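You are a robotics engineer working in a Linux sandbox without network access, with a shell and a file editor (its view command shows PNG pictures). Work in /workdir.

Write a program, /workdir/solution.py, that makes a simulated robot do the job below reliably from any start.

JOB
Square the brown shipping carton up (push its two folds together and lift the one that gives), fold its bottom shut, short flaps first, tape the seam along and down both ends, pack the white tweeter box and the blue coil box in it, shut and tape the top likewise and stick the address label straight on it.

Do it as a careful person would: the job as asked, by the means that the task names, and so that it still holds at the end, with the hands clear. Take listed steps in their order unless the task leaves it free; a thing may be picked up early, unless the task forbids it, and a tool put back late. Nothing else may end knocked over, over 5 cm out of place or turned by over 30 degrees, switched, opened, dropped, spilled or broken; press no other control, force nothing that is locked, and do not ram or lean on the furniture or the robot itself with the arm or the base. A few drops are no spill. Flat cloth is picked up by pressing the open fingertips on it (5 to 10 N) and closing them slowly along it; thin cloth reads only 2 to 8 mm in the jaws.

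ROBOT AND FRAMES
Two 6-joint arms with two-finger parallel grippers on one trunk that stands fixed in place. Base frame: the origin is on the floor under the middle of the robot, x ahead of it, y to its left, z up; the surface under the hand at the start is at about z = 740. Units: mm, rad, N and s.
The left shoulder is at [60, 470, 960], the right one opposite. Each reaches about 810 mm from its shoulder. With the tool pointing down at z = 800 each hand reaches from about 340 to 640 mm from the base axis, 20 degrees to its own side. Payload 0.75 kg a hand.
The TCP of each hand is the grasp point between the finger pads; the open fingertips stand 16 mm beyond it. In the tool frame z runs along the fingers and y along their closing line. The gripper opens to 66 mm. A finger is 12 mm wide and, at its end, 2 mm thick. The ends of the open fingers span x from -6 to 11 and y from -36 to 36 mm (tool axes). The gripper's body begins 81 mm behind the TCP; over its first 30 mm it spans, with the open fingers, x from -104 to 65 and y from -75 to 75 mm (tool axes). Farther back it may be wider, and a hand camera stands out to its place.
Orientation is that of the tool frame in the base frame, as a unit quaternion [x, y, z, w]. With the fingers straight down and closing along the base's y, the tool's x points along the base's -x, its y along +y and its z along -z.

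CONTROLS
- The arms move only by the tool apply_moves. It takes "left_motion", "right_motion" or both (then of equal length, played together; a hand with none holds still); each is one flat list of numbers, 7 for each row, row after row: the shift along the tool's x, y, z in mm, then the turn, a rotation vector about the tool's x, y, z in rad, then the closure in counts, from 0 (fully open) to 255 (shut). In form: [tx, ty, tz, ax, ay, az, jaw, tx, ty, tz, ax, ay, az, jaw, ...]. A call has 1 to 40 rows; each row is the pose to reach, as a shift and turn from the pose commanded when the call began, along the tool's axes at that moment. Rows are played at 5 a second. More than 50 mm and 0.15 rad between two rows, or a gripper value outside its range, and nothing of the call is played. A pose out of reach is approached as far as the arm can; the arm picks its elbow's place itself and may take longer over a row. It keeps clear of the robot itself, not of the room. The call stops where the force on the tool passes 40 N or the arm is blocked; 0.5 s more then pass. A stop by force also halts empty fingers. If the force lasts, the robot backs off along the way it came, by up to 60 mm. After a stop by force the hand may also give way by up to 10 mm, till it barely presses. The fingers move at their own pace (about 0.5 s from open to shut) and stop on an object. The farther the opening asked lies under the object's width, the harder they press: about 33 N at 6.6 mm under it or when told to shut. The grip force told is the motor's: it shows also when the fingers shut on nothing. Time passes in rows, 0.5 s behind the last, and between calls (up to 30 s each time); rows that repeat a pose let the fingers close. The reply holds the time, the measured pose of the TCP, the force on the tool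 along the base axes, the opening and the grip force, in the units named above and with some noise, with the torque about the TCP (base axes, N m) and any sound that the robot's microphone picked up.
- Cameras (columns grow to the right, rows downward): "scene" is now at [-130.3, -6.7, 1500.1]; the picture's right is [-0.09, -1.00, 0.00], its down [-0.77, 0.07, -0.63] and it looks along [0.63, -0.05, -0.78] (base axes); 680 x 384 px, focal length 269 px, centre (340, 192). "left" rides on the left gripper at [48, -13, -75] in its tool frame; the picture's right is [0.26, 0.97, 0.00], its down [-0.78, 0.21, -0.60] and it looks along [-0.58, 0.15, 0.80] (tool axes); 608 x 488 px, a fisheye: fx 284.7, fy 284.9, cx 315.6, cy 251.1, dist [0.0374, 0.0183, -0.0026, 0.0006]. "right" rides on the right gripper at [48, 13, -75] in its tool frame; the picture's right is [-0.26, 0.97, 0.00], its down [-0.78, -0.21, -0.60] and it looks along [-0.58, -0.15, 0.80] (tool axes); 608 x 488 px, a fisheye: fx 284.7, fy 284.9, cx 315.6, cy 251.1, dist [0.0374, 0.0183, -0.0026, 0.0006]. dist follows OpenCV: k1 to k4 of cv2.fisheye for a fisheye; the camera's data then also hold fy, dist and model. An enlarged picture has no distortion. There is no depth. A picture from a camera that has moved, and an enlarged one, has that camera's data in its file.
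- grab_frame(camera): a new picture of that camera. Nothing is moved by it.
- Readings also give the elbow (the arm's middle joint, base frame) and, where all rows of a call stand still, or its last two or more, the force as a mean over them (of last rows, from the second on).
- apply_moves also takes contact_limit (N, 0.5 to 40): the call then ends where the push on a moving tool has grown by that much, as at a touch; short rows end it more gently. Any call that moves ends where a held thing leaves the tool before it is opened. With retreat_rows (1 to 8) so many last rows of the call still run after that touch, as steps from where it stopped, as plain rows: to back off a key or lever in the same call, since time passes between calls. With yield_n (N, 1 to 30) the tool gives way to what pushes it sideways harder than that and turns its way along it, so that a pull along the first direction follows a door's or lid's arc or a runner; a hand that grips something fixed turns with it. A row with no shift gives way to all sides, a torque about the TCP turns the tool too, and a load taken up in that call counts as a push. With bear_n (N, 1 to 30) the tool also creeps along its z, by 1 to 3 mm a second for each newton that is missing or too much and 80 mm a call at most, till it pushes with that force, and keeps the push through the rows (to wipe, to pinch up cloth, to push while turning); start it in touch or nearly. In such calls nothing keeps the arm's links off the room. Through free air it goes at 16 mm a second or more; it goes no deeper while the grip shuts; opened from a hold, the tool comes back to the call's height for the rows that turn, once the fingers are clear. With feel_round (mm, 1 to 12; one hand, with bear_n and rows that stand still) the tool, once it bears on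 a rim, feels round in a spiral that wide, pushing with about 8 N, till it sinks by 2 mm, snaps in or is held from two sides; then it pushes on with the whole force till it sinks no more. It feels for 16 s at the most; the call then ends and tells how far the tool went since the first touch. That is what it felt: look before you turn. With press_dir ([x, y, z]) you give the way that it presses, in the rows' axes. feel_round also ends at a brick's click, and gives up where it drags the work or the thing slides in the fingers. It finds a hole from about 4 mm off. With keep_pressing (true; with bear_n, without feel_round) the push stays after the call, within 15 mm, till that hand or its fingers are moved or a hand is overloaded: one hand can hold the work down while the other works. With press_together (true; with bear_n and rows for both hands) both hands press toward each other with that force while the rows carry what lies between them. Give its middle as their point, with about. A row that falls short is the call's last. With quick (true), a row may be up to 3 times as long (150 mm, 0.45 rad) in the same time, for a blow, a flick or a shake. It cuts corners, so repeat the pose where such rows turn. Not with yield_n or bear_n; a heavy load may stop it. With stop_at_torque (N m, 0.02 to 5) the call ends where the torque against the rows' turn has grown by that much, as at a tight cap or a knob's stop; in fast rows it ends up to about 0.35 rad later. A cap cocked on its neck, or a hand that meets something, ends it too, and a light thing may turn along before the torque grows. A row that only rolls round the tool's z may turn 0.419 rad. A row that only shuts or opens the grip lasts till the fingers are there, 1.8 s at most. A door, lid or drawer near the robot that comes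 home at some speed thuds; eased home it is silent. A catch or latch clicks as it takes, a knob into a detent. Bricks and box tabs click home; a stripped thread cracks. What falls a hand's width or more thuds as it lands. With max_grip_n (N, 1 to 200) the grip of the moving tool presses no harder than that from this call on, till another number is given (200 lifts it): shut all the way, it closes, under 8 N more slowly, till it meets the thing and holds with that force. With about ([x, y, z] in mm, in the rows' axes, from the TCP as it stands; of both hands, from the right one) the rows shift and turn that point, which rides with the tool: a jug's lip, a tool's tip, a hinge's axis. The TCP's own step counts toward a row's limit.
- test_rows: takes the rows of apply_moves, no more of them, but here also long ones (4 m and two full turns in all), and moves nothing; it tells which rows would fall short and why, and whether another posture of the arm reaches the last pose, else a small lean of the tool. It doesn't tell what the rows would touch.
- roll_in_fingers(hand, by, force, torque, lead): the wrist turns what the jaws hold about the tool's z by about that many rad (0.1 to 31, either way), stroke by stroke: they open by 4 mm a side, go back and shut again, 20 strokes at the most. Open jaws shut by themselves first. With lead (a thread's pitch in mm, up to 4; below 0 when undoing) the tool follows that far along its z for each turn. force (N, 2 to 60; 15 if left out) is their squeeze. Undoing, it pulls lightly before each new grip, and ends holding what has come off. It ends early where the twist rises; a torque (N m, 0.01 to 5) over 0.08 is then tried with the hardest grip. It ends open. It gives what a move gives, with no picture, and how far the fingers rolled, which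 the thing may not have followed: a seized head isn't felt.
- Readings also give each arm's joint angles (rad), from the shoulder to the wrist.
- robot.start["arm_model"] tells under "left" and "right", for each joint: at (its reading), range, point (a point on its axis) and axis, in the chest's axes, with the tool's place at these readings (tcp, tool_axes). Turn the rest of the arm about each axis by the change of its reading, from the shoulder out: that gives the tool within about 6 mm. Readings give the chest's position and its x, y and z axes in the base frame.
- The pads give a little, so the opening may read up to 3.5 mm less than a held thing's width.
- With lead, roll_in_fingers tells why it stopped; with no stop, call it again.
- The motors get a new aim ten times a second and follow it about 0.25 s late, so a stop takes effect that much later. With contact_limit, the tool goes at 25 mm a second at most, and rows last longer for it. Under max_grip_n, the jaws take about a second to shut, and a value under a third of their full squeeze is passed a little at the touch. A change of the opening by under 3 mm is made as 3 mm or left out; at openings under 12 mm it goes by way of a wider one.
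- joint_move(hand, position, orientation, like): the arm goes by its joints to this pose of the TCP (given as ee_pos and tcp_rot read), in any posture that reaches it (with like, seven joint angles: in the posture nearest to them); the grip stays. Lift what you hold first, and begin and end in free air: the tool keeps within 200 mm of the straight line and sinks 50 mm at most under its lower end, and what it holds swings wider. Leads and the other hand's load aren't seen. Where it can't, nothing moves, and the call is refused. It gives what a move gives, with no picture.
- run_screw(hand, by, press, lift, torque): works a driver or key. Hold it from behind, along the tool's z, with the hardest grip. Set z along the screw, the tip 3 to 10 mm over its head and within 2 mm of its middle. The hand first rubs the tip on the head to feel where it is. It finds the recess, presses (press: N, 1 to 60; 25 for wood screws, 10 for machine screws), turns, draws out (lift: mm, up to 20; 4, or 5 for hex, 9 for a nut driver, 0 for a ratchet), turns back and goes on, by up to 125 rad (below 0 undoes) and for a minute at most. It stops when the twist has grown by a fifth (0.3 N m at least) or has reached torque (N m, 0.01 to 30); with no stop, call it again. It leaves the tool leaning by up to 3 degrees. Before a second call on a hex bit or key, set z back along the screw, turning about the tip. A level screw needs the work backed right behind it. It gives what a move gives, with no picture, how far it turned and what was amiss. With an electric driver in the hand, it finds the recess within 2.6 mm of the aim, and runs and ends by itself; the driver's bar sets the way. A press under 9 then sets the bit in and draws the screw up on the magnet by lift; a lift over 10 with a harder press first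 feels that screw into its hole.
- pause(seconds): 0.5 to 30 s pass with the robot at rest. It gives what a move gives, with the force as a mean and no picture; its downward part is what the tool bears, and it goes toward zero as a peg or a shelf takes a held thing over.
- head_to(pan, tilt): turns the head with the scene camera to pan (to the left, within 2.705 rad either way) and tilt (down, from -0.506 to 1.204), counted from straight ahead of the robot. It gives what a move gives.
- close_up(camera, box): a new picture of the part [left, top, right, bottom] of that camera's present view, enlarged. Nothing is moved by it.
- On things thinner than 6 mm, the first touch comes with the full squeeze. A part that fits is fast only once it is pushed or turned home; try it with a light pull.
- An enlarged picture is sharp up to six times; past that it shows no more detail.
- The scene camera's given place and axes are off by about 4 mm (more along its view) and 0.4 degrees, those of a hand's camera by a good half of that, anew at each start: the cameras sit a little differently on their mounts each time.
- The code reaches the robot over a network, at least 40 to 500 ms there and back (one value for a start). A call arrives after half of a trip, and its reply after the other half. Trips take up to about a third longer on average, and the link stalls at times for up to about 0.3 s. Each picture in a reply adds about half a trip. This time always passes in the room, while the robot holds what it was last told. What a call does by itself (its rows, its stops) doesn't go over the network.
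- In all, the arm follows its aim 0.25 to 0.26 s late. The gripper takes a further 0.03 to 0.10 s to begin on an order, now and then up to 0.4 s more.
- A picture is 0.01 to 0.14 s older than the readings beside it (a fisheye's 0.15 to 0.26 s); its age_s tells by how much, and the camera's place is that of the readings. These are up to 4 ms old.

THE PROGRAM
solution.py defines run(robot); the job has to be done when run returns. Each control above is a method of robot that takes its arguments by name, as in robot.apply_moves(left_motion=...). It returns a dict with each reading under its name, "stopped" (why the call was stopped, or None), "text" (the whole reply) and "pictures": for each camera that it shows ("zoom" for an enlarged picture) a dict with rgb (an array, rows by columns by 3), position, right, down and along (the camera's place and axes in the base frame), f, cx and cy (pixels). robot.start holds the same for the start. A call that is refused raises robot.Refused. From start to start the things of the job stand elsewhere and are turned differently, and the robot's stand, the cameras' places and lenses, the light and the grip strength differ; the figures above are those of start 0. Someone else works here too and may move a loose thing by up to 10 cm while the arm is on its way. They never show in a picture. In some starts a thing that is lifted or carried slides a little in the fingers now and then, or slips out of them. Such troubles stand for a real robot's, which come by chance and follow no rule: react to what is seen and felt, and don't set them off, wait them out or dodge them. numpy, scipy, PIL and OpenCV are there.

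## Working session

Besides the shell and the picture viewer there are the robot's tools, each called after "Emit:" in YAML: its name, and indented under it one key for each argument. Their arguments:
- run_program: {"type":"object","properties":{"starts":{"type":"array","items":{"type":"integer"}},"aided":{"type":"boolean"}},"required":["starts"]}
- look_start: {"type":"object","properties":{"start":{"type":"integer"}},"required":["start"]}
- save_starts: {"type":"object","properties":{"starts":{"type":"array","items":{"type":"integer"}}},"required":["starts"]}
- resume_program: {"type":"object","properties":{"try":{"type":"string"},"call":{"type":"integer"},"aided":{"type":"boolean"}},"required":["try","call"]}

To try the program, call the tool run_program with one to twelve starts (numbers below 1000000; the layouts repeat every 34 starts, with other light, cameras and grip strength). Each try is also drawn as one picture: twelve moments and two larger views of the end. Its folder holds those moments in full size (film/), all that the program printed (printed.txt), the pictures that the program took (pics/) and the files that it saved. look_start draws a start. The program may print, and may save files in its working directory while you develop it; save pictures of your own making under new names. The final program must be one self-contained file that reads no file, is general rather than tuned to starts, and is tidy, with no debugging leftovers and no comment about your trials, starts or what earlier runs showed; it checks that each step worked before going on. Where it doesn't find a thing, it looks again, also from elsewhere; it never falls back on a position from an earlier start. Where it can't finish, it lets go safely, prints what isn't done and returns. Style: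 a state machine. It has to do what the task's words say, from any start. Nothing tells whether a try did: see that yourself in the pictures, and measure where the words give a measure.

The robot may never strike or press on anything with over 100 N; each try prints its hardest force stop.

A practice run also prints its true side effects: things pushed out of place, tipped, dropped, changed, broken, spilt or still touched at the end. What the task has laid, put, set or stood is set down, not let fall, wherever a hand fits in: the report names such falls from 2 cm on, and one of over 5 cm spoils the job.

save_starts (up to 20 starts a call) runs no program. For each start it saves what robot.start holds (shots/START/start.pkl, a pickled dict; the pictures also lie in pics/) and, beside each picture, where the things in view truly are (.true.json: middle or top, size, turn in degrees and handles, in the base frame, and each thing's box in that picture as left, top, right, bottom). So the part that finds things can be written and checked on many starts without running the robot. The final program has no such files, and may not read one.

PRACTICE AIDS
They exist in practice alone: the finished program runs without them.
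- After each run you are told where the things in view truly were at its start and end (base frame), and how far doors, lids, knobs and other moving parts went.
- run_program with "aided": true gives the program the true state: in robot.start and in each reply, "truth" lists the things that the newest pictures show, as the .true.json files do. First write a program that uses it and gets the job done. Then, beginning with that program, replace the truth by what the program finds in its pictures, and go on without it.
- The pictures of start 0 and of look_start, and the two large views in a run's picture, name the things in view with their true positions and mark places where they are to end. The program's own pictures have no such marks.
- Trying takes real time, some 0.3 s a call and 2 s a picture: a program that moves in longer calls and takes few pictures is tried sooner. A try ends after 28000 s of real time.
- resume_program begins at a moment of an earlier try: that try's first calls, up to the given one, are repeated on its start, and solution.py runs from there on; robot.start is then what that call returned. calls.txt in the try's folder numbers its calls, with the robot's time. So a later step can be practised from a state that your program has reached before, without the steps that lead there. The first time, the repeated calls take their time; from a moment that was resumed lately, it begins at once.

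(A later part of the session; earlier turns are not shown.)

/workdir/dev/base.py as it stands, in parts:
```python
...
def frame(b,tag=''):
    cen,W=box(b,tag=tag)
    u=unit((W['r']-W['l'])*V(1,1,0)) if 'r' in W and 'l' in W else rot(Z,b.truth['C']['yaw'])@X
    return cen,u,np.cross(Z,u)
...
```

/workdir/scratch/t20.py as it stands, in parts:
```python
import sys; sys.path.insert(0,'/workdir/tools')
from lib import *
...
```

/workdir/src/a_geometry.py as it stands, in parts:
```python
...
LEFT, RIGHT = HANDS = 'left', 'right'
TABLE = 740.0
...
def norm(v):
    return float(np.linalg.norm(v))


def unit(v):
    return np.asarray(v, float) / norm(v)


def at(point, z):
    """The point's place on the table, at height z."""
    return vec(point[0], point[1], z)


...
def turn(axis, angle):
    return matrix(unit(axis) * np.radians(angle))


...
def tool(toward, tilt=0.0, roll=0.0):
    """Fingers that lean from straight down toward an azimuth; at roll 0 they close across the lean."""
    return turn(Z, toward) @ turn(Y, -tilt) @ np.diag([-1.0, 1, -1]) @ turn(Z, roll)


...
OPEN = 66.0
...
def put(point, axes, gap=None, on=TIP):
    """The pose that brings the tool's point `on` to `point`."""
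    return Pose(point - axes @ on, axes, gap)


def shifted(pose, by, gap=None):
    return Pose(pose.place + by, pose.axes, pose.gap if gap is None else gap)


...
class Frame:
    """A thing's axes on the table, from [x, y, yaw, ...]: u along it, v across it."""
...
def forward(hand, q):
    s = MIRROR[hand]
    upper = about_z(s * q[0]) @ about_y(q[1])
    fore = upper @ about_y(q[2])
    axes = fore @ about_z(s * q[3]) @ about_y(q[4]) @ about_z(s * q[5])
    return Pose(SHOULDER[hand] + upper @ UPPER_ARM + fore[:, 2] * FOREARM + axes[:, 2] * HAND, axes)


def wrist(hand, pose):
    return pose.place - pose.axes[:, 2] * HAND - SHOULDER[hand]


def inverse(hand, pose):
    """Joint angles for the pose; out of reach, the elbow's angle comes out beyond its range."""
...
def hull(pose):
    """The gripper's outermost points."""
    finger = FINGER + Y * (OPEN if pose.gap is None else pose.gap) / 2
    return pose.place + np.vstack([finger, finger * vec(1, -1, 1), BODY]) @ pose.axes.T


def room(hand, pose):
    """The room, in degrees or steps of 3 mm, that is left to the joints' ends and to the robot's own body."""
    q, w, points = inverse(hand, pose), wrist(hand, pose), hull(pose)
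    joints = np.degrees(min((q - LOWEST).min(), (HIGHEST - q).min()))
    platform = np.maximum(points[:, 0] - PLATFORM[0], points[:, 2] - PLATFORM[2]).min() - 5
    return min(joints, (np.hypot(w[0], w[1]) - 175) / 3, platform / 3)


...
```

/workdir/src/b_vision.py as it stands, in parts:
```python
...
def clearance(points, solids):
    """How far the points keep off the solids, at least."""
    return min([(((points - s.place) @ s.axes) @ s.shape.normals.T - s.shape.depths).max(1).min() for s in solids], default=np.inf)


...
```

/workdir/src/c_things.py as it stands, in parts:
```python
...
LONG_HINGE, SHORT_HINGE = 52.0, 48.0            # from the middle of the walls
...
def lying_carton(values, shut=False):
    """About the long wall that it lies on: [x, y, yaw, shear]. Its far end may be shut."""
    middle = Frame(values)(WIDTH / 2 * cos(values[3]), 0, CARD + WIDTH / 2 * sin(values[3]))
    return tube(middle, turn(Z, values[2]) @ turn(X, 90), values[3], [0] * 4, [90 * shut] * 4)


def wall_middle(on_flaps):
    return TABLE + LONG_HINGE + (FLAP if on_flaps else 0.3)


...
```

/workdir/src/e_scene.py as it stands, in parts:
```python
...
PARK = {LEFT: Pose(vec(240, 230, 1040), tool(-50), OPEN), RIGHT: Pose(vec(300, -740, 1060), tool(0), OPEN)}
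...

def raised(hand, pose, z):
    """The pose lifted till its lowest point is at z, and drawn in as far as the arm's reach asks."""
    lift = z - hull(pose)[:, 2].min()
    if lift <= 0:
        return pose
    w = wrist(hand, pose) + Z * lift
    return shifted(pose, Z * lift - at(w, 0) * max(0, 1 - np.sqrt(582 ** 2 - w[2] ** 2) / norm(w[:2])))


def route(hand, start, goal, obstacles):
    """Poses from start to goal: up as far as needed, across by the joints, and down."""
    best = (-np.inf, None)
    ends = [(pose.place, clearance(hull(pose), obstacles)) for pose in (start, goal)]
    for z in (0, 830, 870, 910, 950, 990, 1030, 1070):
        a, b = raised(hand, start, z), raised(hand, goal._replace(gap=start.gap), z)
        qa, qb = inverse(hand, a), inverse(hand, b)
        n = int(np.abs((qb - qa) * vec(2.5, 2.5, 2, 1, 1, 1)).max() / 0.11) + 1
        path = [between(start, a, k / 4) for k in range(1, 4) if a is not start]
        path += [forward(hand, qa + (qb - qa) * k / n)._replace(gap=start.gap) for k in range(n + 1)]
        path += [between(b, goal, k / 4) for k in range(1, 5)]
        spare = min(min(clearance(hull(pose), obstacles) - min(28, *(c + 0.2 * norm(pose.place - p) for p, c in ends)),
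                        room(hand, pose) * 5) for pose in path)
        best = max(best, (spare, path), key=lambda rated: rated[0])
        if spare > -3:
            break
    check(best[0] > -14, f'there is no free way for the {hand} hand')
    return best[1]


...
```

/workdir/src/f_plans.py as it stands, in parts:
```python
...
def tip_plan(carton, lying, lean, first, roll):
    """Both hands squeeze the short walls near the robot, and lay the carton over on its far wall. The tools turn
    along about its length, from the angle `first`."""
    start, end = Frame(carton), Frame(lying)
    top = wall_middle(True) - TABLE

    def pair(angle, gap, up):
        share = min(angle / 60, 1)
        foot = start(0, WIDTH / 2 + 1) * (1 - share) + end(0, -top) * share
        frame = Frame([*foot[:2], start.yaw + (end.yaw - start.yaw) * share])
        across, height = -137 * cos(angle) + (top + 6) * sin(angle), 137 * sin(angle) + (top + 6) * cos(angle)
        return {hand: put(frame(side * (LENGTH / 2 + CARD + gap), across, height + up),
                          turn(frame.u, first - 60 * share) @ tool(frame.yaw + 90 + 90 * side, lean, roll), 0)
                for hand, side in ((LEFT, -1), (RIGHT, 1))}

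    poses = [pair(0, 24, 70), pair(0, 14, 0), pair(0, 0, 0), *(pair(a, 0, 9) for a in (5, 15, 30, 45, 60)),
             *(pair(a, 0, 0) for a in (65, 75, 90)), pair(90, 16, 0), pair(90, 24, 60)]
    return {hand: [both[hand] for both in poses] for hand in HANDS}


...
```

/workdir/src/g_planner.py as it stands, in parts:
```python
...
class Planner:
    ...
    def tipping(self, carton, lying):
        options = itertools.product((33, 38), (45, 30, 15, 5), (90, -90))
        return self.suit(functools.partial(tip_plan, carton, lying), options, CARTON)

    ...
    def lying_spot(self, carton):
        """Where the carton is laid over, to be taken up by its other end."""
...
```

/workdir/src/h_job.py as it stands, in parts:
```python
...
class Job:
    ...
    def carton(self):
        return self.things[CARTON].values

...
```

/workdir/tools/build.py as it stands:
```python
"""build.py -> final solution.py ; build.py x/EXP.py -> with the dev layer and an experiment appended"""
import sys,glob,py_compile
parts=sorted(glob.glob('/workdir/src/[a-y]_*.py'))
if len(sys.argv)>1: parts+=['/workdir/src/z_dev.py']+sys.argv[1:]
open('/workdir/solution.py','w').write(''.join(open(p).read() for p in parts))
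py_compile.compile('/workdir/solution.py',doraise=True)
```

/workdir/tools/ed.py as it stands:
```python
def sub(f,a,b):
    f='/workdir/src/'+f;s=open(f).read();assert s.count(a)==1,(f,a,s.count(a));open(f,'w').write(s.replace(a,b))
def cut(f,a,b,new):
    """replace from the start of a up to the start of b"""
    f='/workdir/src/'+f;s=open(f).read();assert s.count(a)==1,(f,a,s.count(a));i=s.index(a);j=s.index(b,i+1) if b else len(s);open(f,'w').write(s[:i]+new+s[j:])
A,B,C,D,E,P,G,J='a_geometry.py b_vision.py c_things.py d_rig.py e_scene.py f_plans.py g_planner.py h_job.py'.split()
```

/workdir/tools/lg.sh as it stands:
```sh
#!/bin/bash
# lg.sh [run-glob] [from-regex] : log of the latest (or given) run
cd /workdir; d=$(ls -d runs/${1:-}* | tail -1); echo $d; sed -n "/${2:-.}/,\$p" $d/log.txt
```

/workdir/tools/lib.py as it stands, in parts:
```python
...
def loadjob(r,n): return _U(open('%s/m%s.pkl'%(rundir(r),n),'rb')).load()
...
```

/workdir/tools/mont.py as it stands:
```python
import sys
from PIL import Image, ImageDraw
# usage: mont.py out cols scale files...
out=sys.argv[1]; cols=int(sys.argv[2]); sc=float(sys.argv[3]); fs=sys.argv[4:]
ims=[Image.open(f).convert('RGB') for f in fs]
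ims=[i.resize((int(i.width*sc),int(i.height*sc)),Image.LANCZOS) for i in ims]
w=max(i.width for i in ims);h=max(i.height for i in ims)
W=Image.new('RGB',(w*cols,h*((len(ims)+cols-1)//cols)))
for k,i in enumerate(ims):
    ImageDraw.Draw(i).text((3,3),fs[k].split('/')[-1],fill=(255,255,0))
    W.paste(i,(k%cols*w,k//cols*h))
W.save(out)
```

```bash
cd /workdir; tail -8 scratch/log.txt; cat > scratch/t21.py <<'E'
import sys; sys.path.insert(0,'/workdir/tools')
from lib import *
job=loadjob('091',377)
fr=Frame(job.carton);top=wall_middle(True)-TABLE+LONG_HINGE
lying=job.planner.lying_spot(job.carton[:3]);print(lying)
r,plan=job.planner.tipping(job.carton,lying);print(r)
for h in plan: print(h,plan[h][0].place,np.degrees(inverse(h,plan[h][0])))
for p in (put(fr(215, 0, top + 75), tool(fr.yaw + 180, 5), OPEN),job.arms[RIGHT].aim,PARK[RIGHT]):
    print(np.degrees(inverse(RIGHT,p)),room(RIGHT,p))
E
python3 scratch/t21.py
```

```text
  m 144 r 341,-395,995 lag 0,0,2 g66 F0,0,0
STATE lay_over 145 t=0
  m 146 l 291,-40,939 lag -1,0,-3 g0 F0,1,1
  m 147 r 282,-315,941 lag -0,-0,-1 g0 F0,0,0
  m 148 l 291,-51,871 lag -0,-0,-1 g0 F0,1,1 r 282,-305,871 lag -1,-0,-1 g0 F0,0,0
  m 149 l 291,-65,872 lag 0,-1,-0 g0 F0,1,1 r 284,-291,872 lag 1,0,-0 g0 F0,0,0
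  m 151 l 407,-43,955 lag 0,0,18 g0 F0,1,1 r 407,-318,945 lag 1,-0,8 g0 F0,0,0
  m 152 l 239,231,1025 lag -1,1,1 g0 F0,1,1
[ 400. -180.  -90.   90.]
4.811426718538826
left [285.3 -32.2 951.5] [ 74.   17.9 103.8 -70.8  24.3 115.8]
right [ 280.8 -325.8  954.6] [  6.2 -22.  141.8  44.9  58.  -17. ]
[ 11.2 -13.1 114.2   5.   77.7 -77.3] 36.489405369742165
[-18.2  -7.7 124.3  39.   79.2  61.3] 37.3678824300276
[-48.4   0.3  89.7   0.   90.  -48.4] 33.991974637308736
```

```bash
cd /workdir; cat >> scratch/t21.py <<'E'
for h in plan:
    print(h,[np.degrees(inverse(h,p)).round() for p in plan[h][-3:]])
a=plan[RIGHT][-1]
for z in (0,950,990):
    A=raised(RIGHT,a,z);qa,qb=inverse(RIGHT,A),inverse(RIGHT,PARK[RIGHT])
    print(z,[ (round(room(RIGHT,forward(RIGHT,qa+(qb-qa)*s))), round(clearance(hull(forward(RIGHT,qa+(qb-qa)*s)),lying_carton(lying,True)))) for s in np.linspace(0,1,12)])
E
python3 scratch/t21.py
```

```text
[ 400. -180.  -90.   90.]
4.811426718538826
left [285.3 -32.2 951.5] [ 74.   17.9 103.8 -70.8  24.3 115.8]
right [ 280.8 -325.8  954.6] [  6.2 -22.  141.8  44.9  58.  -17. ]
[ 11.2 -13.1 114.2   5.   77.7 -77.3] 36.489405369742165
[-18.2  -7.7 124.3  39.   79.2  61.3] 37.3678824300276
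[-48.4   0.3  89.7   0.   90.  -48.4] 33.991974637308736
left [array([47., 54., 44., 35., 69., 43.]), array([46., 50., 51., 35., 67., 40.]), array([45., 46., 46., 34., 74., 44.])]
right [array([  5.,  41.,  84.,  43., 103.,  16.]), array([  3.,  41.,  84.,  42., 104.,  14.]), array([  2.,  35.,  83.,  43., 110.,  19.])]
0 [(14, 52), (16, 61), (18, 73), (19, 112), (21, 152), (23, 193), (25, 233), (27, 266), (29, 295), (30, 323), (32, 348), (34, 370)]
950 [(7, 91), (9, 93), (12, 122), (14, 123), (17, 148), (19, 188), (22, 228), (24, 261), (27, 291), (29, 320), (32, 346), (34, 370)]
990 [(3, 107), (5, 123), (8, 124), (11, 152), (14, 149), (17, 185), (20, 225), (23, 259), (25, 289), (28, 318), (31, 345), (34, 370)]
```

```bash
cd /workdir; cat > x/b.py <<'E'
_route=route
def route(hand,start,goal,obstacles):
    try: return _route(hand,start,goal,obstacles)
    except Trouble:
        print('ROUTE',start.place,np.degrees(inverse(hand,start)),room(hand,start),[round(clearance(hull(start),[o])) for o in obstacles]); raise
E
python3 tools/build.py x/b.py; python3 tools/mock.py 27 | tail -5
```

```text
lay_over: there is no free way for the right hand
ROUTE [ 416. -327.  944.] [  2.  35.  83.  43. 110.  19.] 14.04194650095398 [143, 242, 242, 168, 43, 52, 46, 139, 170, 96, 41, 56, 46, 340, 361, 361, 456, 460, 205, 226, 112, 148, 160, 187, 9, 485, 409, 497, 513, 513]
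Not done: pack the boxes, shut the top, stick the label on, put the tray back.
calls 152
mock 27 calls 152 rows 2141 pics 3
```

```bash
cd /workdir/tools; python3 - <<'E'
from ed import *
cut(E,'def raised(hand, pose, z):','def route(','''def raised(hand, pose, z, inward):
    """The pose lifted till its lowest point is at z, and drawn in: by so much, or as far as the arm's reach asks."""
    lift = max(z - hull(pose)[:, 2].min(), 0)
    w = wrist(hand, pose) + Z * lift
    if lift:
        inward = max(inward, norm(w[:2]) - np.sqrt(582 ** 2 - w[2] ** 2))
    return shifted(pose, Z * lift - unit(at(w, 0)) * inward)


''')
sub(E,'''    for z in (0, 830, 870, 910, 950, 990, 1030, 1070):
        a, b = raised(hand, start, z), raised(hand, goal._replace(gap=start.gap), z)''','''    for (out, back), z in itertools.product(((0, 0), (70, 0), (0, 70)), (0, 830, 870, 910, 950, 990, 1030, 1070)):
        a, b = raised(hand, start, z, out), raised(hand, goal._replace(gap=start.gap), z, back)''')
sub(E,'''for k in range(1, 4) if a is not start]''','''for k in range(1, 4) if norm(a.place - start.place) > 1]''')
E
cd ..; python3 tools/build.py x/b.py; python3 tools/mock.py 27 | tail -5
```

```text
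survey 0 | make_room 6 | lay_out 16 | push_open 23 | overbend 37 | stand_up 45 | fold_short 57 | fold_long 67 | take_gun 80 | tape 85 | check_tape 96 | hold_flaps 99 | take_gun 126 | tape 131 | check_tape 142 | lay_over 145 | stand_up2 153 | pack2 164 | pack2 183 | fold_short2 191 | fold_long2 215 | take_gun2 228 | tape2 233 | check_tape2 244 | hold_flaps2 247 | take_gun2 275 | tape2 280 | check_tape2 291 | stick_label2 294 | tidy_up2 319 | The job is done.
calls 329
mock 27 calls 329 rows 4743 pics 5
```

```bash
cd /workdir; python3 tools/build.py x/a.py; cat x/a.py
```

```text
DEV.update(resume='091_start27/m377', stop=['pack2'], trace=['lay_over'])
```

Emit:
resume_program:
  try: "091_start27"
  call: 377
  aided: true

```text
start 27: the program ran to its end; ended at 985 s after 67 calls; force stops 0; side effects: none; picture: runs/092_start27/film.png
truly, at the start (base frame, mm): brown shipping carton middle [383.0, -249.0, 742.0], turned -73.0 degrees; white tweeter box middle [339.0, 22.0, 769.0], turned 93.0 degrees; brown shipping carton inside top [340.0, -262.0, 818.0], turned -73.0 degrees; blue coil box middle [330.0, 111.0, 765.0], turned 97.0 degrees; address label middle [507.0, 14.0, 815.0], turned -123.0 degrees; orange parts tray middle [335.0, 66.0, 746.0], turned 95.0 degrees; label feeder middle [529.0, -1.0, 777.0], turned -123.0 degrees; brown shipping carton back wall middle [427.0, -392.0, 751.0], turned to 178.0 degrees (shut 90.0, open 0.0); brown shipping carton back top flap middle [512.0, -365.0, 751.0], turned to 0.0 degrees (shut 90.0, open 0.0); brown shipping carton back bottom flap middle [343.0, -418.0, 751.0], turned to 0.0 degrees (shut 90.0, open 0.0); brown shipping carton left top flap middle [453.0, -190.0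, 748.0], turned to 0.0 degrees (shut 90.0, open 0.0); brown shipping carton left wall middle [372.0, -215.0, 748.0], turned to 2.0 degrees (shut 90.0, open 0.0); brown shipping carton front top flap middle [467.0, -222.0, 742.0], turned to 0.0 degrees (shut 90.0, open 0.0); brown shipping carton front bottom flap middle [298.0, -275.0, 742.0], turned to 0.0 degrees (shut 90.0, open 0.0); red tape gun middle [460.0, -595.0, 769.0], turned 10.0 degrees; brown shipping carton left bottom flap middle [291.0, -241.0, 748.0], turned to 0.0 degrees (shut 90.0, open 0.0)
truly, at the end (base frame, mm): brown shipping carton middle [260.0, -292.0, 792.0], turned 91.0 degrees; white tweeter box middle [336.0, 62.0, 769.0], turned 93.0 degrees; blue coil box middle [329.0, 152.0, 765.0], turned 97.0 degrees; address label middle [507.0, 14.0, 815.0], turned -123.0 degrees; orange parts tray middle [332.0, 107.0, 746.0], turned 95.0 degrees; brown shipping carton left top flap middle [338.0, -400.0, 877.0], turned to -0.0 degrees (shut 90.0, open 0.0); red tape gun middle [468.0, -588.0, 769.0], turned 9.0 degrees; lid middle [-130.0, -730.0, 973.0], turned 90.0 degrees; brown shipping carton left wall middle [338.0, -400.0, 792.0], turned to 87.9 degrees (shut 90.0, open 0.0)
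truly, parts that move: brown shipping carton back wall turns from 90 (shut) to 0 (open) degrees: 178 at the start, 85.7 to 178 on the way, 92.1 at the end; brown shipping carton back top flap turns from 90 (shut) to 0 (open) degrees: 0 at the start, -32.6 to 7.2 on the way, -12.4 at the end; brown shipping carton back bottom flap turns from 90 (shut) to 0 (open) degrees: 0 at the start, -31.6 to 90.3 on the way, 90.2 at the end; brown shipping carton left top flap turns from 90 (shut) to 0 (open) degrees: 0 at the start, 0 to 0 on the way, -0 at the end; brown shipping carton left wall turns from 90 (shut) to 0 (open) degrees: 2 at the start, 2 to 94.3 on the way, 87.9 at the end; brown shipping carton front top flap turns from 90 (shut) to 0 (open) degrees: 0 at the start, 0 to 1 on the way, 1 at the end; brown shipping carton front bottom flap turns from 90 (shut) to 0 (open) degrees: 0 at the start, 0 to 90.3 on the way, 90.1 at the end; brown shipping carton left bottom flap turns from 90 (shut) to 0 (open) degrees: 0 at the start, 0 to 160.3 on the way, 89.9 at the end
lay_over 377 | stand_up2 417 | pack2 444 | calls 444
```

```bash
cd /workdir; tools/lg.sh "" "STATE" | grep -v '^  m' | cut -c1-170; tools/lg.sh "" "STATE stand" | grep '^  m' | cut -c1-150
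```

```text
runs/092_start27
STATE lay_over 377 t=0
  see 378 carton 351,-180,-91,89,90,91,105,105 0.96/120 bb=90 bw=92 fb=90 lb=90 lw=88 rb=90 rw=88 C 421,-187,866 y88 t90 I 344,-185,911
  see 379 carton 350,-179,-91,88,90,90,90,91 0.97/110 bb=90 bw=92 fb=90 lb=90 lw=88 rb=90 rw=88 C 421,-187,866 y88 t90 I 344,-185,911
  see 384 carton 351,-180,-92,88,90,90,91,91 0.84/224 bb=90 bw=92 fb=90 lb=90 lw=88 rb=90 rw=88 C 421,-187,866 y88 t90 I 344,-185,911
  adv 395 17.5 l 299,-65,874 lag 6,4,2 r 292,-294,872 lag 5,-5,0
     T 397 bb=90 bw=92 fb=90 lb=90 lw=88 rb=90 rw=88 C 421,-189,868 y88 t84 I 349,-185,920
     T 399 bb=90 bw=92 fb=90 lb=90 lw=88 rb=90 rw=88 C 416,-189,864 y88 t74 I 355,-186,928
     T 401 bb=90 bw=92 fb=90 lb=90 lw=88 rb=90 rw=88 C 393,-189,836 y89 t48 I 365,-188,920
     T 403 bb=90 bw=92 fb=90 lb=90 lw=88 rb=90 rw=88 C 324,-189,802 y89 t11 I 354,-189,885
     T 405 bb=90 bw=92 fb=90 lb=90 lw=88 rb=90 rw=88 C 302,-188,796 y90 t4 I 352,-188,870
     T 407 bb=90 bw=92 fb=90 lb=90 lw=88 rb=90 rw=88 C 321,-189,782 y90 t3
     T 409 bb=90 bw=92 fb=90 lb=90 lw=88 rb=90 rw=88 C 359,-188,769 y89 t0
     T 411 bb=90 bw=92 fb=90 lb=90 lw=88 rb=90 rw=88 C 398,-188,742 y90 t0
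     T 413 bb=90 bw=92 fb=90 lb=90 lw=88 rb=90 rw=88 C 399,-188,742 y90 t0
     T 415 bb=90 bw=92 fb=90 lb=90 lw=88 rb=90 rw=88 C 399,-188,742 y90 t0
STATE stand_up2 417 t=928
  see 418 carton 405,-187,-90,92 0.96/133 bb=90 bw=92 fb=90 lb=90 lw=88 rb=90 rw=88 C 399,-188,742 y90 t0
  see 422 carton 405,-183,-90,91 0.83/115 bb=90 bw=92 fb=90 lb=90 lw=88 rb=90 rw=88 C 399,-188,742 y90 t0
  adv 441 48 r 426,-281,887 lag 5,5,15
STATE pack2 444 t=985
  m 420 r 271,-182,966 lag 2,2,3 g66 F1,12,-1
  m 423 r 265,-180,896 lag 3,1,2 g66 F0,4,6
  m 424 r 264,-178,894 lag 2,2,1 g66 F-1,-11,1
  m 425 r 263,-178,894 lag 1,2,1 g66 F4,12,-5
  m 426 r 261,-181,893 lag -1,-0,0 g66 F0,13,-6
  m 427 r 317,-179,895 lag -0,1,2 g66 F-7,-11,4
  m 428 r 313,-180,919 lag 0,0,4 g3 F2,-2,-6
  m 429 r 423,-283,931 lag 2,3,11 g2 F5,2,5
  m 442 r 422,-282,876 lag 2,3,4 g30 F0,1,5
  m 443 r 420,-284,953 lag -1,1,6 g30 F-2,-2,-9
  m 444 r 300,-740,1044 lag -0,-0,0 g30 F6,-4,-4
```

View /workdir/runs/092_start27/film.png

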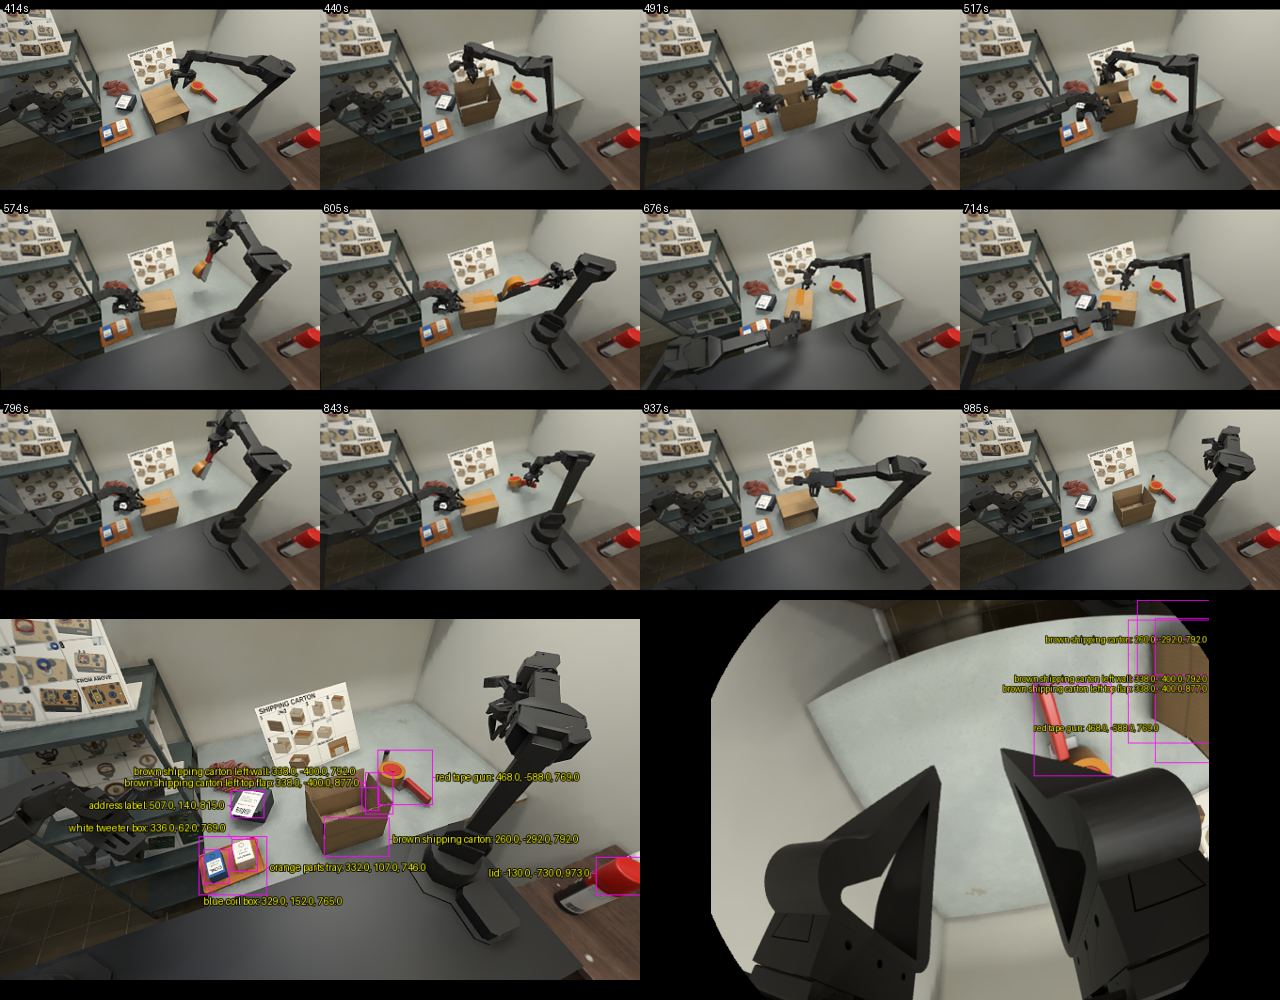

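```bash
cd /workdir/tools; python3 - <<'E'
from ed import *
sub(P,'''        share = min(angle / 60, 1)
''','''        share = angle / 90
''')
sub(P,"turn(frame.u, first - 60 * share)","turn(frame.u, first - min(angle, 60))")
sub(P,'''    poses = [pair(0, 24, 70), pair(0, 14, 0), pair(0, 0, 0), *(pair(a, 0, 9) for a in (5, 15, 30, 45, 60)),
             *(pair(a, 0, 0) for a in (65, 75, 90)), pair(90, 16, 0), pair(90, 24, 60)]''','''    poses = [pair(0, 24, 70), pair(0, 14, 0), pair(0, 0, 0), *(pair(a, 0, 9) for a in (5, 15, 30, 45, 60, 75)),
             pair(90, 0, -3), pair(90, 16, -3), pair(90, 24, 60)]''')
E
cd ..; echo "DEV.update(resume='092_start27/m444', stop=['take_gun2'])" > x/a.py; python3 tools/build.py x/a.py; python3 tools/mock.py 27 | tail -3
```

```text
survey 0 | make_room 6 | lay_out 16 | push_open 23 | overbend 37 | stand_up 45 | fold_short 57 | fold_long 67 | take_gun 80 | tape 85 | check_tape 96 | hold_flaps 99 | take_gun 126 | tape 131 | check_tape 142 | lay_over 145 | stand_up2 153 | pack2 164 | pack2 183 | fold_short2 191 | fold_long2 215 | take_gun2 228 | calls 228
mock 27 calls 228 rows 3161 pics 3
```

Emit:
resume_program:
  try: "092_start27"
  call: 444
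  aided: true

```text
start 27: the program ran to its end; ended at 1302 s after 160 calls; force stops 0; side effects: ship carton back top is still touched; ship carton front top is still touched; picture: runs/093_start27/film.png
truly, at the start (base frame, mm): brown shipping carton middle [383.0, -249.0, 742.0], turned -73.0 degrees; white tweeter box middle [339.0, 22.0, 769.0], turned 93.0 degrees; brown shipping carton inside top [340.0, -262.0, 818.0], turned -73.0 degrees; blue coil box middle [330.0, 111.0, 765.0], turned 97.0 degrees; address label middle [507.0, 14.0, 815.0], turned -123.0 degrees; orange parts tray middle [335.0, 66.0, 746.0], turned 95.0 degrees; label feeder middle [529.0, -1.0, 777.0], turned -123.0 degrees; brown shipping carton back wall middle [427.0, -392.0, 751.0], turned to 178.0 degrees (shut 90.0, open 0.0); brown shipping carton back top flap middle [512.0, -365.0, 751.0], turned to 0.0 degrees (shut 90.0, open 0.0); brown shipping carton back bottom flap middle [343.0, -418.0, 751.0], turned to 0.0 degrees (shut 90.0, open 0.0); brown shipping carton left top flap middle [453.0, -190.0, 748.0], turned to 0.0 degrees (shut 90.0, open 0.0); brown shipping carton left wall middle [372.0, -215.0, 748.0], turned to 2.0 degrees (shut 90.0, open 0.0); brown shipping carton front top flap middle [467.0, -222.0, 742.0], turned to 0.0 degrees (shut 90.0, open 0.0); brown shipping carton front bottom flap middle [298.0, -275.0, 742.0], turned to 0.0 degrees (shut 90.0, open 0.0); red tape gun middle [460.0, -595.0, 769.0], turned 10.0 degrees; brown shipping carton left bottom flap middle [291.0, -241.0, 748.0], turned to 0.0 degrees (shut 90.0, open 0.0)
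truly, at the end (base frame, mm): brown shipping carton middle [278.0, -188.0, 792.0], turned 85.0 degrees; white tweeter box middle [374.0, -195.0, 767.0], turned 84.0 degrees; blue coil box middle [374.0, -192.0, 811.0], turned 85.0 degrees; address label middle [507.0, 14.0, 815.0], turned -123.0 degrees; brown shipping carton right top flap middle [362.0, -120.0, 839.0], turned to 90.0 degrees (shut 90.0, open 0.0); brown shipping carton right wall middle [365.0, -82.0, 792.0], turned to 88.5 degrees (shut 90.0, open 0.0); brown shipping carton front top flap middle [316.0, -192.0, 843.0], turned to 90.3 degrees (shut 90.0, open 0.0); brown shipping carton back top flap middle [393.0, -195.0, 843.0], turned to 90.3 degrees (shut 90.0, open 0.0); brown shipping carton left top flap middle [347.0, -267.0, 839.0], turned to 90.0 degrees (shut 90.0, open 0.0); brown shipping carton back wall middle [431.0, -199.0, 792.0], turned to 91.5 degrees (shut 90.0, open 0.0); brown shipping carton front bottom flap middle [316.0, -192.0, 742.0], turned to 90.0 degrees (shut 90.0, open 0.0); brown shipping carton back bottom flap middle [393.0, -195.0, 742.0], turned to 90.0 degrees (shut 90.0, open 0.0); brown shipping carton left wall middle [344.0, -305.0, 792.0], turned to 88.5 degrees (shut 90.0, open 0.0); brown shipping carton left bottom flap middle [347.0, -267.0, 745.0], turned to 89.7 degrees (shut 90.0, open 0.0); label feeder middle [529.0, -1.0, 777.0], turned -123.0 degrees; orange parts tray middle [331.0, 111.0, 746.0], turned 95.0 degrees
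truly, parts that move: brown shipping carton back wall turns from 90 (shut) to 0 (open) degrees: 178 at the start, 91.5 to 178 on the way, 91.5 at the end; brown shipping carton back top flap turns from 90 (shut) to 0 (open) degrees: 0 at the start, -32.6 to 90.3 on the way, 90.3 at the end; brown shipping carton back bottom flap turns from 90 (shut) to 0 (open) degrees: 0 at the start, 0 to 90.3 on the way, 90 at the end; brown shipping carton left top flap turns from 90 (shut) to 0 (open) degrees: 0 at the start, 0 to 156.9 on the way, 90 at the end; brown shipping carton left wall turns from 90 (shut) to 0 (open) degrees: 2 at the start, 2 to 88.5 on the way, 88.5 at the end; brown shipping carton front top flap turns from 90 (shut) to 0 (open) degrees: 0 at the start, 0 to 90.3 on the way, 90.3 at the end; brown shipping carton front bottom flap turns from 90 (shut) to 0 (open) degrees: 0 at the start, 0 to 90.2 on the way, 90 at the end; brown shipping carton left bottom flap turns from 90 (shut) to 0 (open) degrees: 0 at the start, 0 to 90 on the way, 89.7 at the end
pack2 444 | pack2 483 | fold_short2 525 | fold_long2 576 | take_gun2 604 | calls 604
```

```bash
cd /workdir; tools/lg.sh "" "STATE" | cut -c1-150 | sed 's/ [bflr][bwt]=[0-9-]*//g'; python3 tools/mont.py scratch/m.png 4 0.6 $(ls runs/093_start27/pics/*right*.png | tail -8)
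```

```text
runs/093_start27
STATE pack2 444 t=985
  see 445 carton 344,-287,-89,92,-0,0,0,-13 1.00/157 C 260,-292,792 y91 t90 I 337,-291,748
  see 446 tray 337,110,-85 0.64/42 
  see 447 tray 337,110,-85 0.75/48 
  m 448 l 329,196,830 lag -1,-4,-0 g17 F2,-2,6
  see 450 tray 337,110,-85 0.92/81 
  m 451 l 329,197,765 lag -0,-3,0 g17 F4,-4,6
  m 452 l 329,197,765 lag -0,-3,-0 g17 F-0,1,4
  m 453 l 327,199,764 lag -2,-1,-1 g17 F-1,-1,3
  m 454 l 327,200,764 lag -1,-0,-1 g17 F6,-5,-6
  m 455 l 328,198,749 lag -1,-2,2 g17 F-0,-0,6
  m 456 l 328,199,747 lag -1,-1,0 g5 F-2,1,5
  m 457 l 329,99,747 lag -0,4,0 g5 F-10,15,6
  m 458 l 328,96,748 lag -1,1,1 g17 F-8,10,4
  m 459 l 329,99,827 lag 0,3,-3 g17 F-1,2,-10
  m 460 l 238,230,1024 lag -2,0,-0 g17 F8,-9,2
  see 461 tray 339,7,-85 0.92/68 
  see 462 white 342,-37,93 0.97/36 
  see 463 blue 335,53,97 0.98/53 
  see 464 white 342,-37,93 1.00/37 
  m 466 r 344,-35,851 lag 1,2,3 g66 F2,4,7
  see 468 white 343,-37,93 1.00/70 
  m 469 r 343,-37,848 lag 1,1,0 g66 F2,4,6
  m 470 r 343,-37,773 lag 1,0,0 g66 F2,5,5
  m 471 r 343,-36,773 lag 1,1,-0 g55 F-3,-7,6
  m 473 r 365,-287,792 lag 1,1,0 g55 F3,3,5
  adv 481 24.0 r 365,-286,772 lag 1,1,4
  m 482 r 364,-287,768 lag 0,-0,0 g66 F-1,0,6
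  m 483 r 364,-287,980 lag -0,-0,1 g66 F-0,-1,-10
STATE pack2 483 t=1070
  see 484 carton 343,-287,-89,92,-1,-0,0,-14 1.00/143 C 261,-292,792 y91 t90
  see 485 tray 339,7,-85 0.86/65 
  see 486 tray 339,7,-85 0.92/66 
  m 487 l 331,97,830 lag -0,-1,-0 g17 F-9,10,3
  see 489 tray 339,8,-85 0.96/116 
  m 490 l 332,94,767 lag 1,-4,2 g17 F2,-3,6
  m 491 l 330,98,764 lag -1,-1,-1 g17 F-1,1,3
  m 492 l 330,99,745 lag -0,1,-2 g17 F-0,-1,5
  m 493 l 331,99,745 lag 1,0,-2 g5 F-3,3,4
  m 494 l 330,85,745 lag -1,1,-2 g5 F-11,14,5
  m 495 l 331,85,745 lag 0,1,-2 g17 F-3,4,0
  m 496 l 330,84,828 lag -1,0,-2 g17 F0,2,-9
  m 497 l 239,230,1024 lag -1,1,0 g17 F8,-11,3
  see 498 tray 339,-7,-85 0.92/68 
  see 499 blue 334,38,97 1.00/54 
  see 500 blue 334,38,97 1.00/54 
  m 501 r 337,37,840 lag 2,-1,0 g66 F-1,0,4
  see 503 blue 335,38,97 0.99/91 
  m 504 r 336,37,839 lag 2,-1,-1 g66 F-2,-9,1
  m 505 r 334,38,839 lag -0,-0,-1 g66 F6,14,-5
  m 506 r 336,38,766 lag 1,0,1 g66 F0,0,5
  m 507 r 336,37,764 lag 1,-1,-1 g49 F2,8,6
  m 509 r 365,-284,834 lag 1,2,2 g49 F2,2,6
  adv 523 None r 369,-283,800 lag 6,3,10
  m 524 r 367,-285,794 lag 3,1,4 g66 F2,2,6
  m 525 r 362,-285,972 lag -2,1,1 g66 F0,-0,-9
STATE fold_short2 525 t=1151
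  see 526 carton 343,-287,-89,92,-1,0,0,-14 1.00/138 C 261,-292,792 y91 t90
  see 527 tray 339,-7,-85 0.80/61 
  see 528 tray 339,-7,-85 0.92/67 
  m 529 l 331,83,830 lag 0,-0,0 g17 F-8,9,2
  see 531 tray 338,-7,-85 0.97/116 
  m 532 l 332,80,766 lag 2,-3,1 g17 F1,-0,5
  m 533 l 332,82,765 lag 2,-2,0 g17 F8,-10,-5
  m 534 l 330,84,763 lag -0,1,-2 g17 F10,-12,-6
  m 535 l 330,86,762 lag 0,2,-3 g17 F11,-12,-8
  m 536 l 329,85,745 lag -1,1,-2 g17 F1,-1,7
  m 537 l 328,86,744 lag -2,2,-3 g5 F-1,2,5
  m 538 l 326,204,744 lag -4,-1,-3 g6 F11,-10,-9
  m 539 l 325,204,744 lag -5,-2,-3 g17 F1,-2,0
  m 540 l 329,205,828 lag -2,-1,-2 g17 F-3,-1,-11
  m 541 l 239,231,1022 lag -1,1,-2 g17 F3,-0,-8
  see 542 tray 336,113,-85 0.84/52 
  see 543 carton 343,-287,-89,92,-1,0,0,-15 1.00/142 C 261,-292,792 y91 t90
  see 544 carton 343,-287,-89,92,-1,0,0,-15 1.00/141 C 261,-292,792 y91 t90
  m 545 l 342,-149,933 lag 2,0,-1 g0 F-12,19,-1
  m 546 r 346,-423,937 lag 1,1,2 g0 F2,-2,6
  see 549 carton 344,-287,-89,92,-5,0,2,-14 0.96/320 C 261,-292,792 y91 t90 I 337,-291,748
  m 550 l 343,-160,824 lag 1,-1,-1 g0 F-12,21,4 r 349,-413,827 lag 3,2,2 g0 F4,-2,6
  m 551 l 344,-163,827 lag 3,-4,2 g0 F12,-20,-7 r 347,-413,825 lag 1,2,-0 g0 F3,-1,6
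  m 552 l 341,-160,823 lag -0,-1,-1 g0 F14,-22,-9 r 345,-413,825 lag -1,1,-0 g0 F12,-1,-8
  m 553 l 341,-160,825 lag -1,-0,-0 g0 F13,-19,-8 r 345,-413,826 lag -0,1,1 g0 F11,-4,-6
  adv 560 17.5 l 344,-173,823 lag 3,4,-2 r 347,-403,826 lag 1,-6,1
  m 561 l 353,-63,824 lag -0,1,-1 g0 F12,-16,-8 r 344,-317,824 lag -0,-1,-1 g0 F12,3,-8
  m 562 l 352,-54,935 lag -2,3,-0 g0 F-2,0,-10 r 345,-324,936 lag 1,-0,1 g0 F-2,1,-10
  see 563 carton 352,-189,-92,92,-1,-0,2,-15 1.00/186 C 270,-191,792 y87 t90 I 340,-292,748
  see 564 carton 352,-189,-92,92,-1,-0,2,-15 1.00/186 C 270,-191,792 y87 t90
  m 565 l 378,-25,943 lag 1,1,-2 g66 F4,-5,-6
  m 566 r 364,-357,957 lag 2,0,3 g66 F1,-0,-7
  see 569 carton 352,-189,-93,92,-0,-0,2,-15 0.99/301 C 270,-191,792 y87 t90 I 347,-194,748
  m 570 l 378,-37,885 lag 1,-2,4 g66 F3,-3,6 r 362,-348,890 lag 0,0,1 g66 F2,-2,7
  m 571 l 377,-35,880 lag -0,0,-1 g66 F3,-4,5
  m 572 l 378,-97,799 lag 4,-3,7 g66 F9,-16,2 r 368,-286,804 lag 4,4,4 g66 F5,4,9
  m 573 l 379,-90,795 lag 6,2,-3 g31 F14,-18,-2 r 367,-289,803 lag 3,-1,1 g31 F11,3,1
  ! 574 stopped in row 4 (right hand): the held thing left the tool; the commanded pose is now the measured one
  m 574 l 378,-83,793 lag 0,0,0 g22 F6,-10,1 r 364,-290,804 lag 0,0,0 g20 F-3,-2,-2
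  m 575 l 375,-93,799 lag 1,-1,4 g66 F-3,7,5 r 365,-290,805 lag 1,0,1 g66 F-11,-6,2
  m 576 l 374,-94,934 lag -0,2,-1 g66 F-1,1,-8 r 364,-286,944 lag -1,1,1 g66 F-1,1,-11
STATE fold_long2 576 t=1253
  see 577 carton 353,-185,-94,92,89,90,2,-15 0.99/101 C 272,-185,792 y86 t90 I 349,-190,7
  m 578 l 251,-130,962 lag 0,-1,2 g0 F9,-22,1
  m 579 r 463,-131,961 lag -0,-0,1 g0 F-11,-8,-2
  see 582 carton 355,-186,-93,92,89,90,-0,-14 0.88/175 C 272,-185,792 y86 t90 I 349,-190,
  m 583 l 252,-133,908 lag -0,-2,6 g0 F1,-5,6 r 463,-131,902 lag -2,1,0 g0 F3,2,8
  m 584 l 251,-131,901 lag -1,-0,-1 g0 F0,-2,6 r 465,-130,902 lag -0,2,-0 g0 F-13,-7,-1
  m 585 r 466,-130,906 lag 1,1,3 g0 F17,9,-2
  m 586 r 465,-132,902 lag -0,-1,-0 g0 F4,2,5
  m 587 l 335,-143,859 lag 1,-6,15 g0 F4,-8,10 r 383,-124,849 lag -0,1,5 g0 F0,0,10
  adv 592 15.0 l 335,-143,847 lag 1,-6,17
  adv 595 9.0 r 384,-124,846 lag 1,1,11
  see 596 carton 356,-187,-94,91,89,90,90,90 1.00/40 C 275,-187,792 y86 t90
  m 597 r 379,-186,846 lag 1,9,11 g0 F11,13,3
  m 598 l 350,-110,851 lag -10,-7,11 g48 F-12,9,1
  adv 601 9.0 l 354,-111,846 lag -6,-7,15
  m 602 r 374,-226,924 lag -2,-1,-2 g0 F-1,1,-10
  adv 604 6.0 l 356,-112,847 lag -4,-8,22
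STATE take_gun2 604 t=1302
```

View /workdir/scratch/m.png

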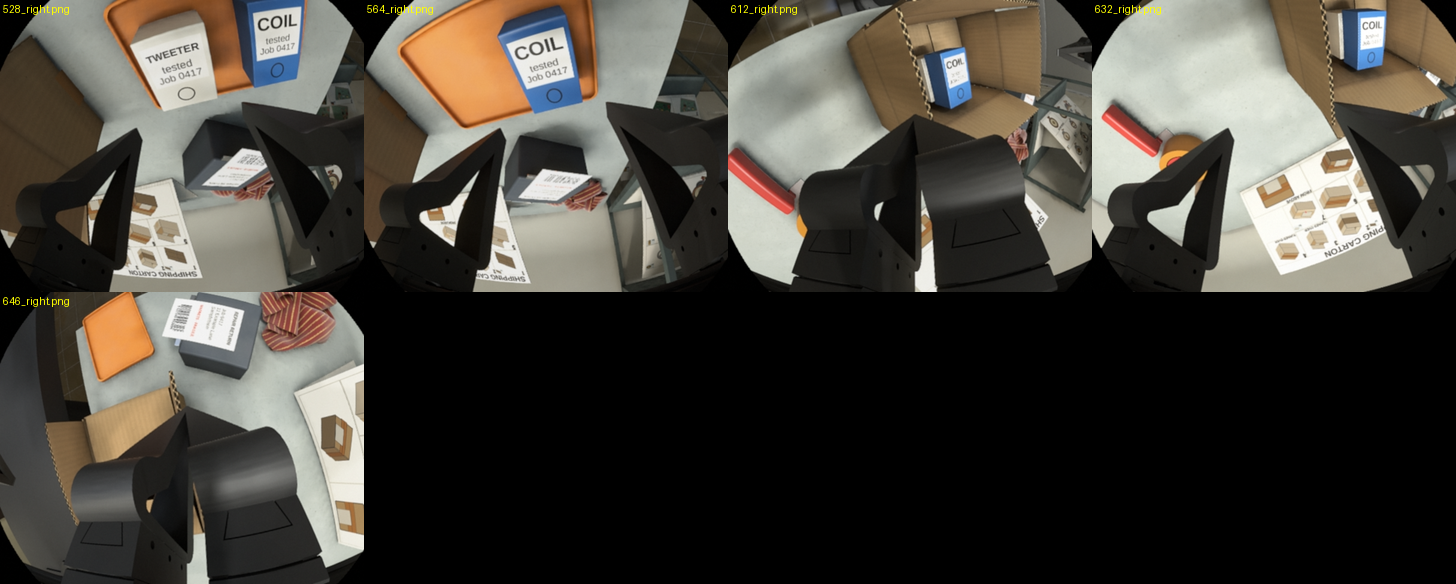

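```bash
cd /workdir; echo "DEV.update(resume='093_start27/m604', stop=['stick_label2'])" > x/a.py; python3 tools/build.py x/a.py
```

```text
(no output)
```

Emit:
resume_program:
  try: "093_start27"
  call: 604
  aided: true

```text
start 27: the program ran to its end; ended at 1403 s after 36 calls; force stops 0; side effects: none; picture: runs/094_start27/film.png
truly, at the start (base frame, mm): brown shipping carton middle [383.0, -249.0, 742.0], turned -73.0 degrees; white tweeter box middle [339.0, 22.0, 769.0], turned 93.0 degrees; brown shipping carton inside top [340.0, -262.0, 818.0], turned -73.0 degrees; blue coil box middle [330.0, 111.0, 765.0], turned 97.0 degrees; address label middle [507.0, 14.0, 815.0], turned -123.0 degrees; orange parts tray middle [335.0, 66.0, 746.0], turned 95.0 degrees; label feeder middle [529.0, -1.0, 777.0], turned -123.0 degrees; brown shipping carton back wall middle [427.0, -392.0, 751.0], turned to 178.0 degrees (shut 90.0, open 0.0); brown shipping carton back top flap middle [512.0, -365.0, 751.0], turned to 0.0 degrees (shut 90.0, open 0.0); brown shipping carton back bottom flap middle [343.0, -418.0, 751.0], turned to 0.0 degrees (shut 90.0, open 0.0); brown shipping carton left top flap middle [453.0, -190.0, 748.0], turned to 0.0 degrees (shut 90.0, open 0.0); brown shipping carton left wall middle [372.0, -215.0, 748.0], turned to 2.0 degrees (shut 90.0, open 0.0); brown shipping carton front top flap middle [467.0, -222.0, 742.0], turned to 0.0 degrees (shut 90.0, open 0.0); brown shipping carton front bottom flap middle [298.0, -275.0, 742.0], turned to 0.0 degrees (shut 90.0, open 0.0); red tape gun middle [460.0, -595.0, 769.0], turned 10.0 degrees; brown shipping carton left bottom flap middle [291.0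, -241.0, 748.0], turned to 0.0 degrees (shut 90.0, open 0.0)
truly, at the end (base frame, mm): brown shipping carton middle [277.0, -184.0, 792.0], turned 84.0 degrees; white tweeter box middle [374.0, -193.0, 767.0], turned 84.0 degrees; blue coil box middle [374.0, -190.0, 811.0], turned 84.0 degrees; address label middle [507.0, 14.0, 815.0], turned -123.0 degrees; orange parts tray middle [331.0, 111.0, 746.0], turned 95.0 degrees; red tape gun middle [472.0, -583.0, 769.0], turned 9.0 degrees; brown shipping carton right wall middle [366.0, -80.0, 792.0], turned to 88.4 degrees (shut 90.0, open 0.0); brown shipping carton right top flap middle [363.0, -118.0, 839.0], turned to 90.1 degrees (shut 90.0, open 0.0); lid middle [-130.0, -730.0, 973.0], turned 90.0 degrees
truly, parts that move: brown shipping carton back wall turns from 90 (shut) to 0 (open) degrees: 178 at the start, 91.5 to 178 on the way, 91.6 at the end; brown shipping carton back top flap turns from 90 (shut) to 0 (open) degrees: 0 at the start, -12.4 to 90.3 on the way, 90.3 at the end; brown shipping carton back bottom flap turns from 90 (shut) to 0 (open) degrees: 0 at the start, 0 to 90.2 on the way, 90 at the end; brown shipping carton left top flap turns from 90 (shut) to 0 (open) degrees: 0 at the start, 0 to 156.9 on the way, 90 at the end; brown shipping carton left wall turns from 90 (shut) to 0 (open) degrees: 2 at the start, 2 to 88.5 on the way, 88.4 at the end; brown shipping carton front top flap turns from 90 (shut) to 0 (open) degrees: 0 at the start, 0 to 90.3 on the way, 90.3 at the end; brown shipping carton front bottom flap turns from 90 (shut) to 0 (open) degrees: 0 at the start, 0 to 90.1 on the way, 90 at the end; brown shipping carton left bottom flap turns from 90 (shut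) to 0 (open) degrees: 0 at the start, 0 to 89.9 on the way, 89.7 at the end
take_gun2 604 | tape2 613 | check_tape2 634 | check_tape: the tape does not run down the end
Not done: shut the top, stick the label on, put the tray back.
calls 640
```

```bash
cd /workdir; tools/lg.sh "" "STATE" | cut -c1-150 | sed 's/ [bflr][bwt]=[0-9-]*//g'; python3 tools/mont.py scratch/m.png 3 0.9 $(ls runs/094_start27/pics/*.png | tail -9)
```

```text
runs/094_start27
STATE take_gun2 604 t=1302
  see 605 tape g 387,-618,10 0.78/40 
  m 606 r 388,-615,840 lag 1,3,-0 g66 F-7,4,1
  see 608 tape g 387,-618,10 0.64/54 
  see 609 carton 360,-190,-95,92,89,90,87,94 1.00/97 C 278,-188,792 y85 t90
  m 610 r 387,-616,749 lag 0,3,-1 g66 F0,-2,5
  m 611 r 387,-615,748 lag -0,3,-2 g22 F2,-1,8
  m 613 r 431,-563,1108 lag -1,-3,-6 g22 F0,-1,-12
STATE tape2 613 t=1326
  gun 615 0.56/47 in -10,-35,253 roller 489,-586,883 lean 11 side 11 centre err 9,2,-1 handle err 4,3,-2
  m 617 r 351,-245,1116 lag 0,-4,-4 g22 F-11,-6,-13
  gun 619 0.66/48 in -11,-41,249 roller 362,-178,891 lean 24 side -1 centre err 5,4,2 handle err 4,6,2
  m 620 r 348,-229,1103 lag -0,-3,-3 g22 F2,-0,4
  gun 622 0.70/50 in -10,-40,250 roller 362,-169,876 lean 23 side -0 centre err 6,4,1 handle err 5,5,1
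  m 624 r 318,-544,952 lag -0,1,-4 g22 F-8,12,-2
  gun 626 0.65/51 in -6,-36,252 roller 343,-332,854 lean 73 side -0 centre err 7,2,2 handle err 8,3,1
  m 627 r 318,-541,943 lag -0,1,-3 g22 F4,-5,0
  gun 629 0.64/50 in -5,-34,252 roller 347,-329,843 lean 72 side -0 centre err 8,2,2 handle err 7,3,1
  m 630 r 318,-533,1045 lag -2,-2,-3 g22 F-0,0,-13
  m 632 r 390,-614,750 lag 3,4,0 g22 F6,-1,7
  m 633 r 388,-614,748 lag 1,4,-2 g66 F-0,1,5
  m 634 r 387,-616,839 lag 0,2,-1 g66 F-2,2,-10
STATE check_tape2 634 t=1381
  m 635 l 368,-111,912 lag 0,2,-2 g48 F-3,2,-9
  see 636 carton 360,-188,-96,92,89,90,87,95 0.88/84 C 277,-184,792 y84 t90
  m 637 r 338,-402,920 lag 1,-0,1 g66 F12,0,-2
  m 639 l 241,230,1024 lag 1,1,0 g48 F8,-12,3
  m 640 r 299,-740,1040 lag -1,-0,-4 g66 F-10,11,-9
```

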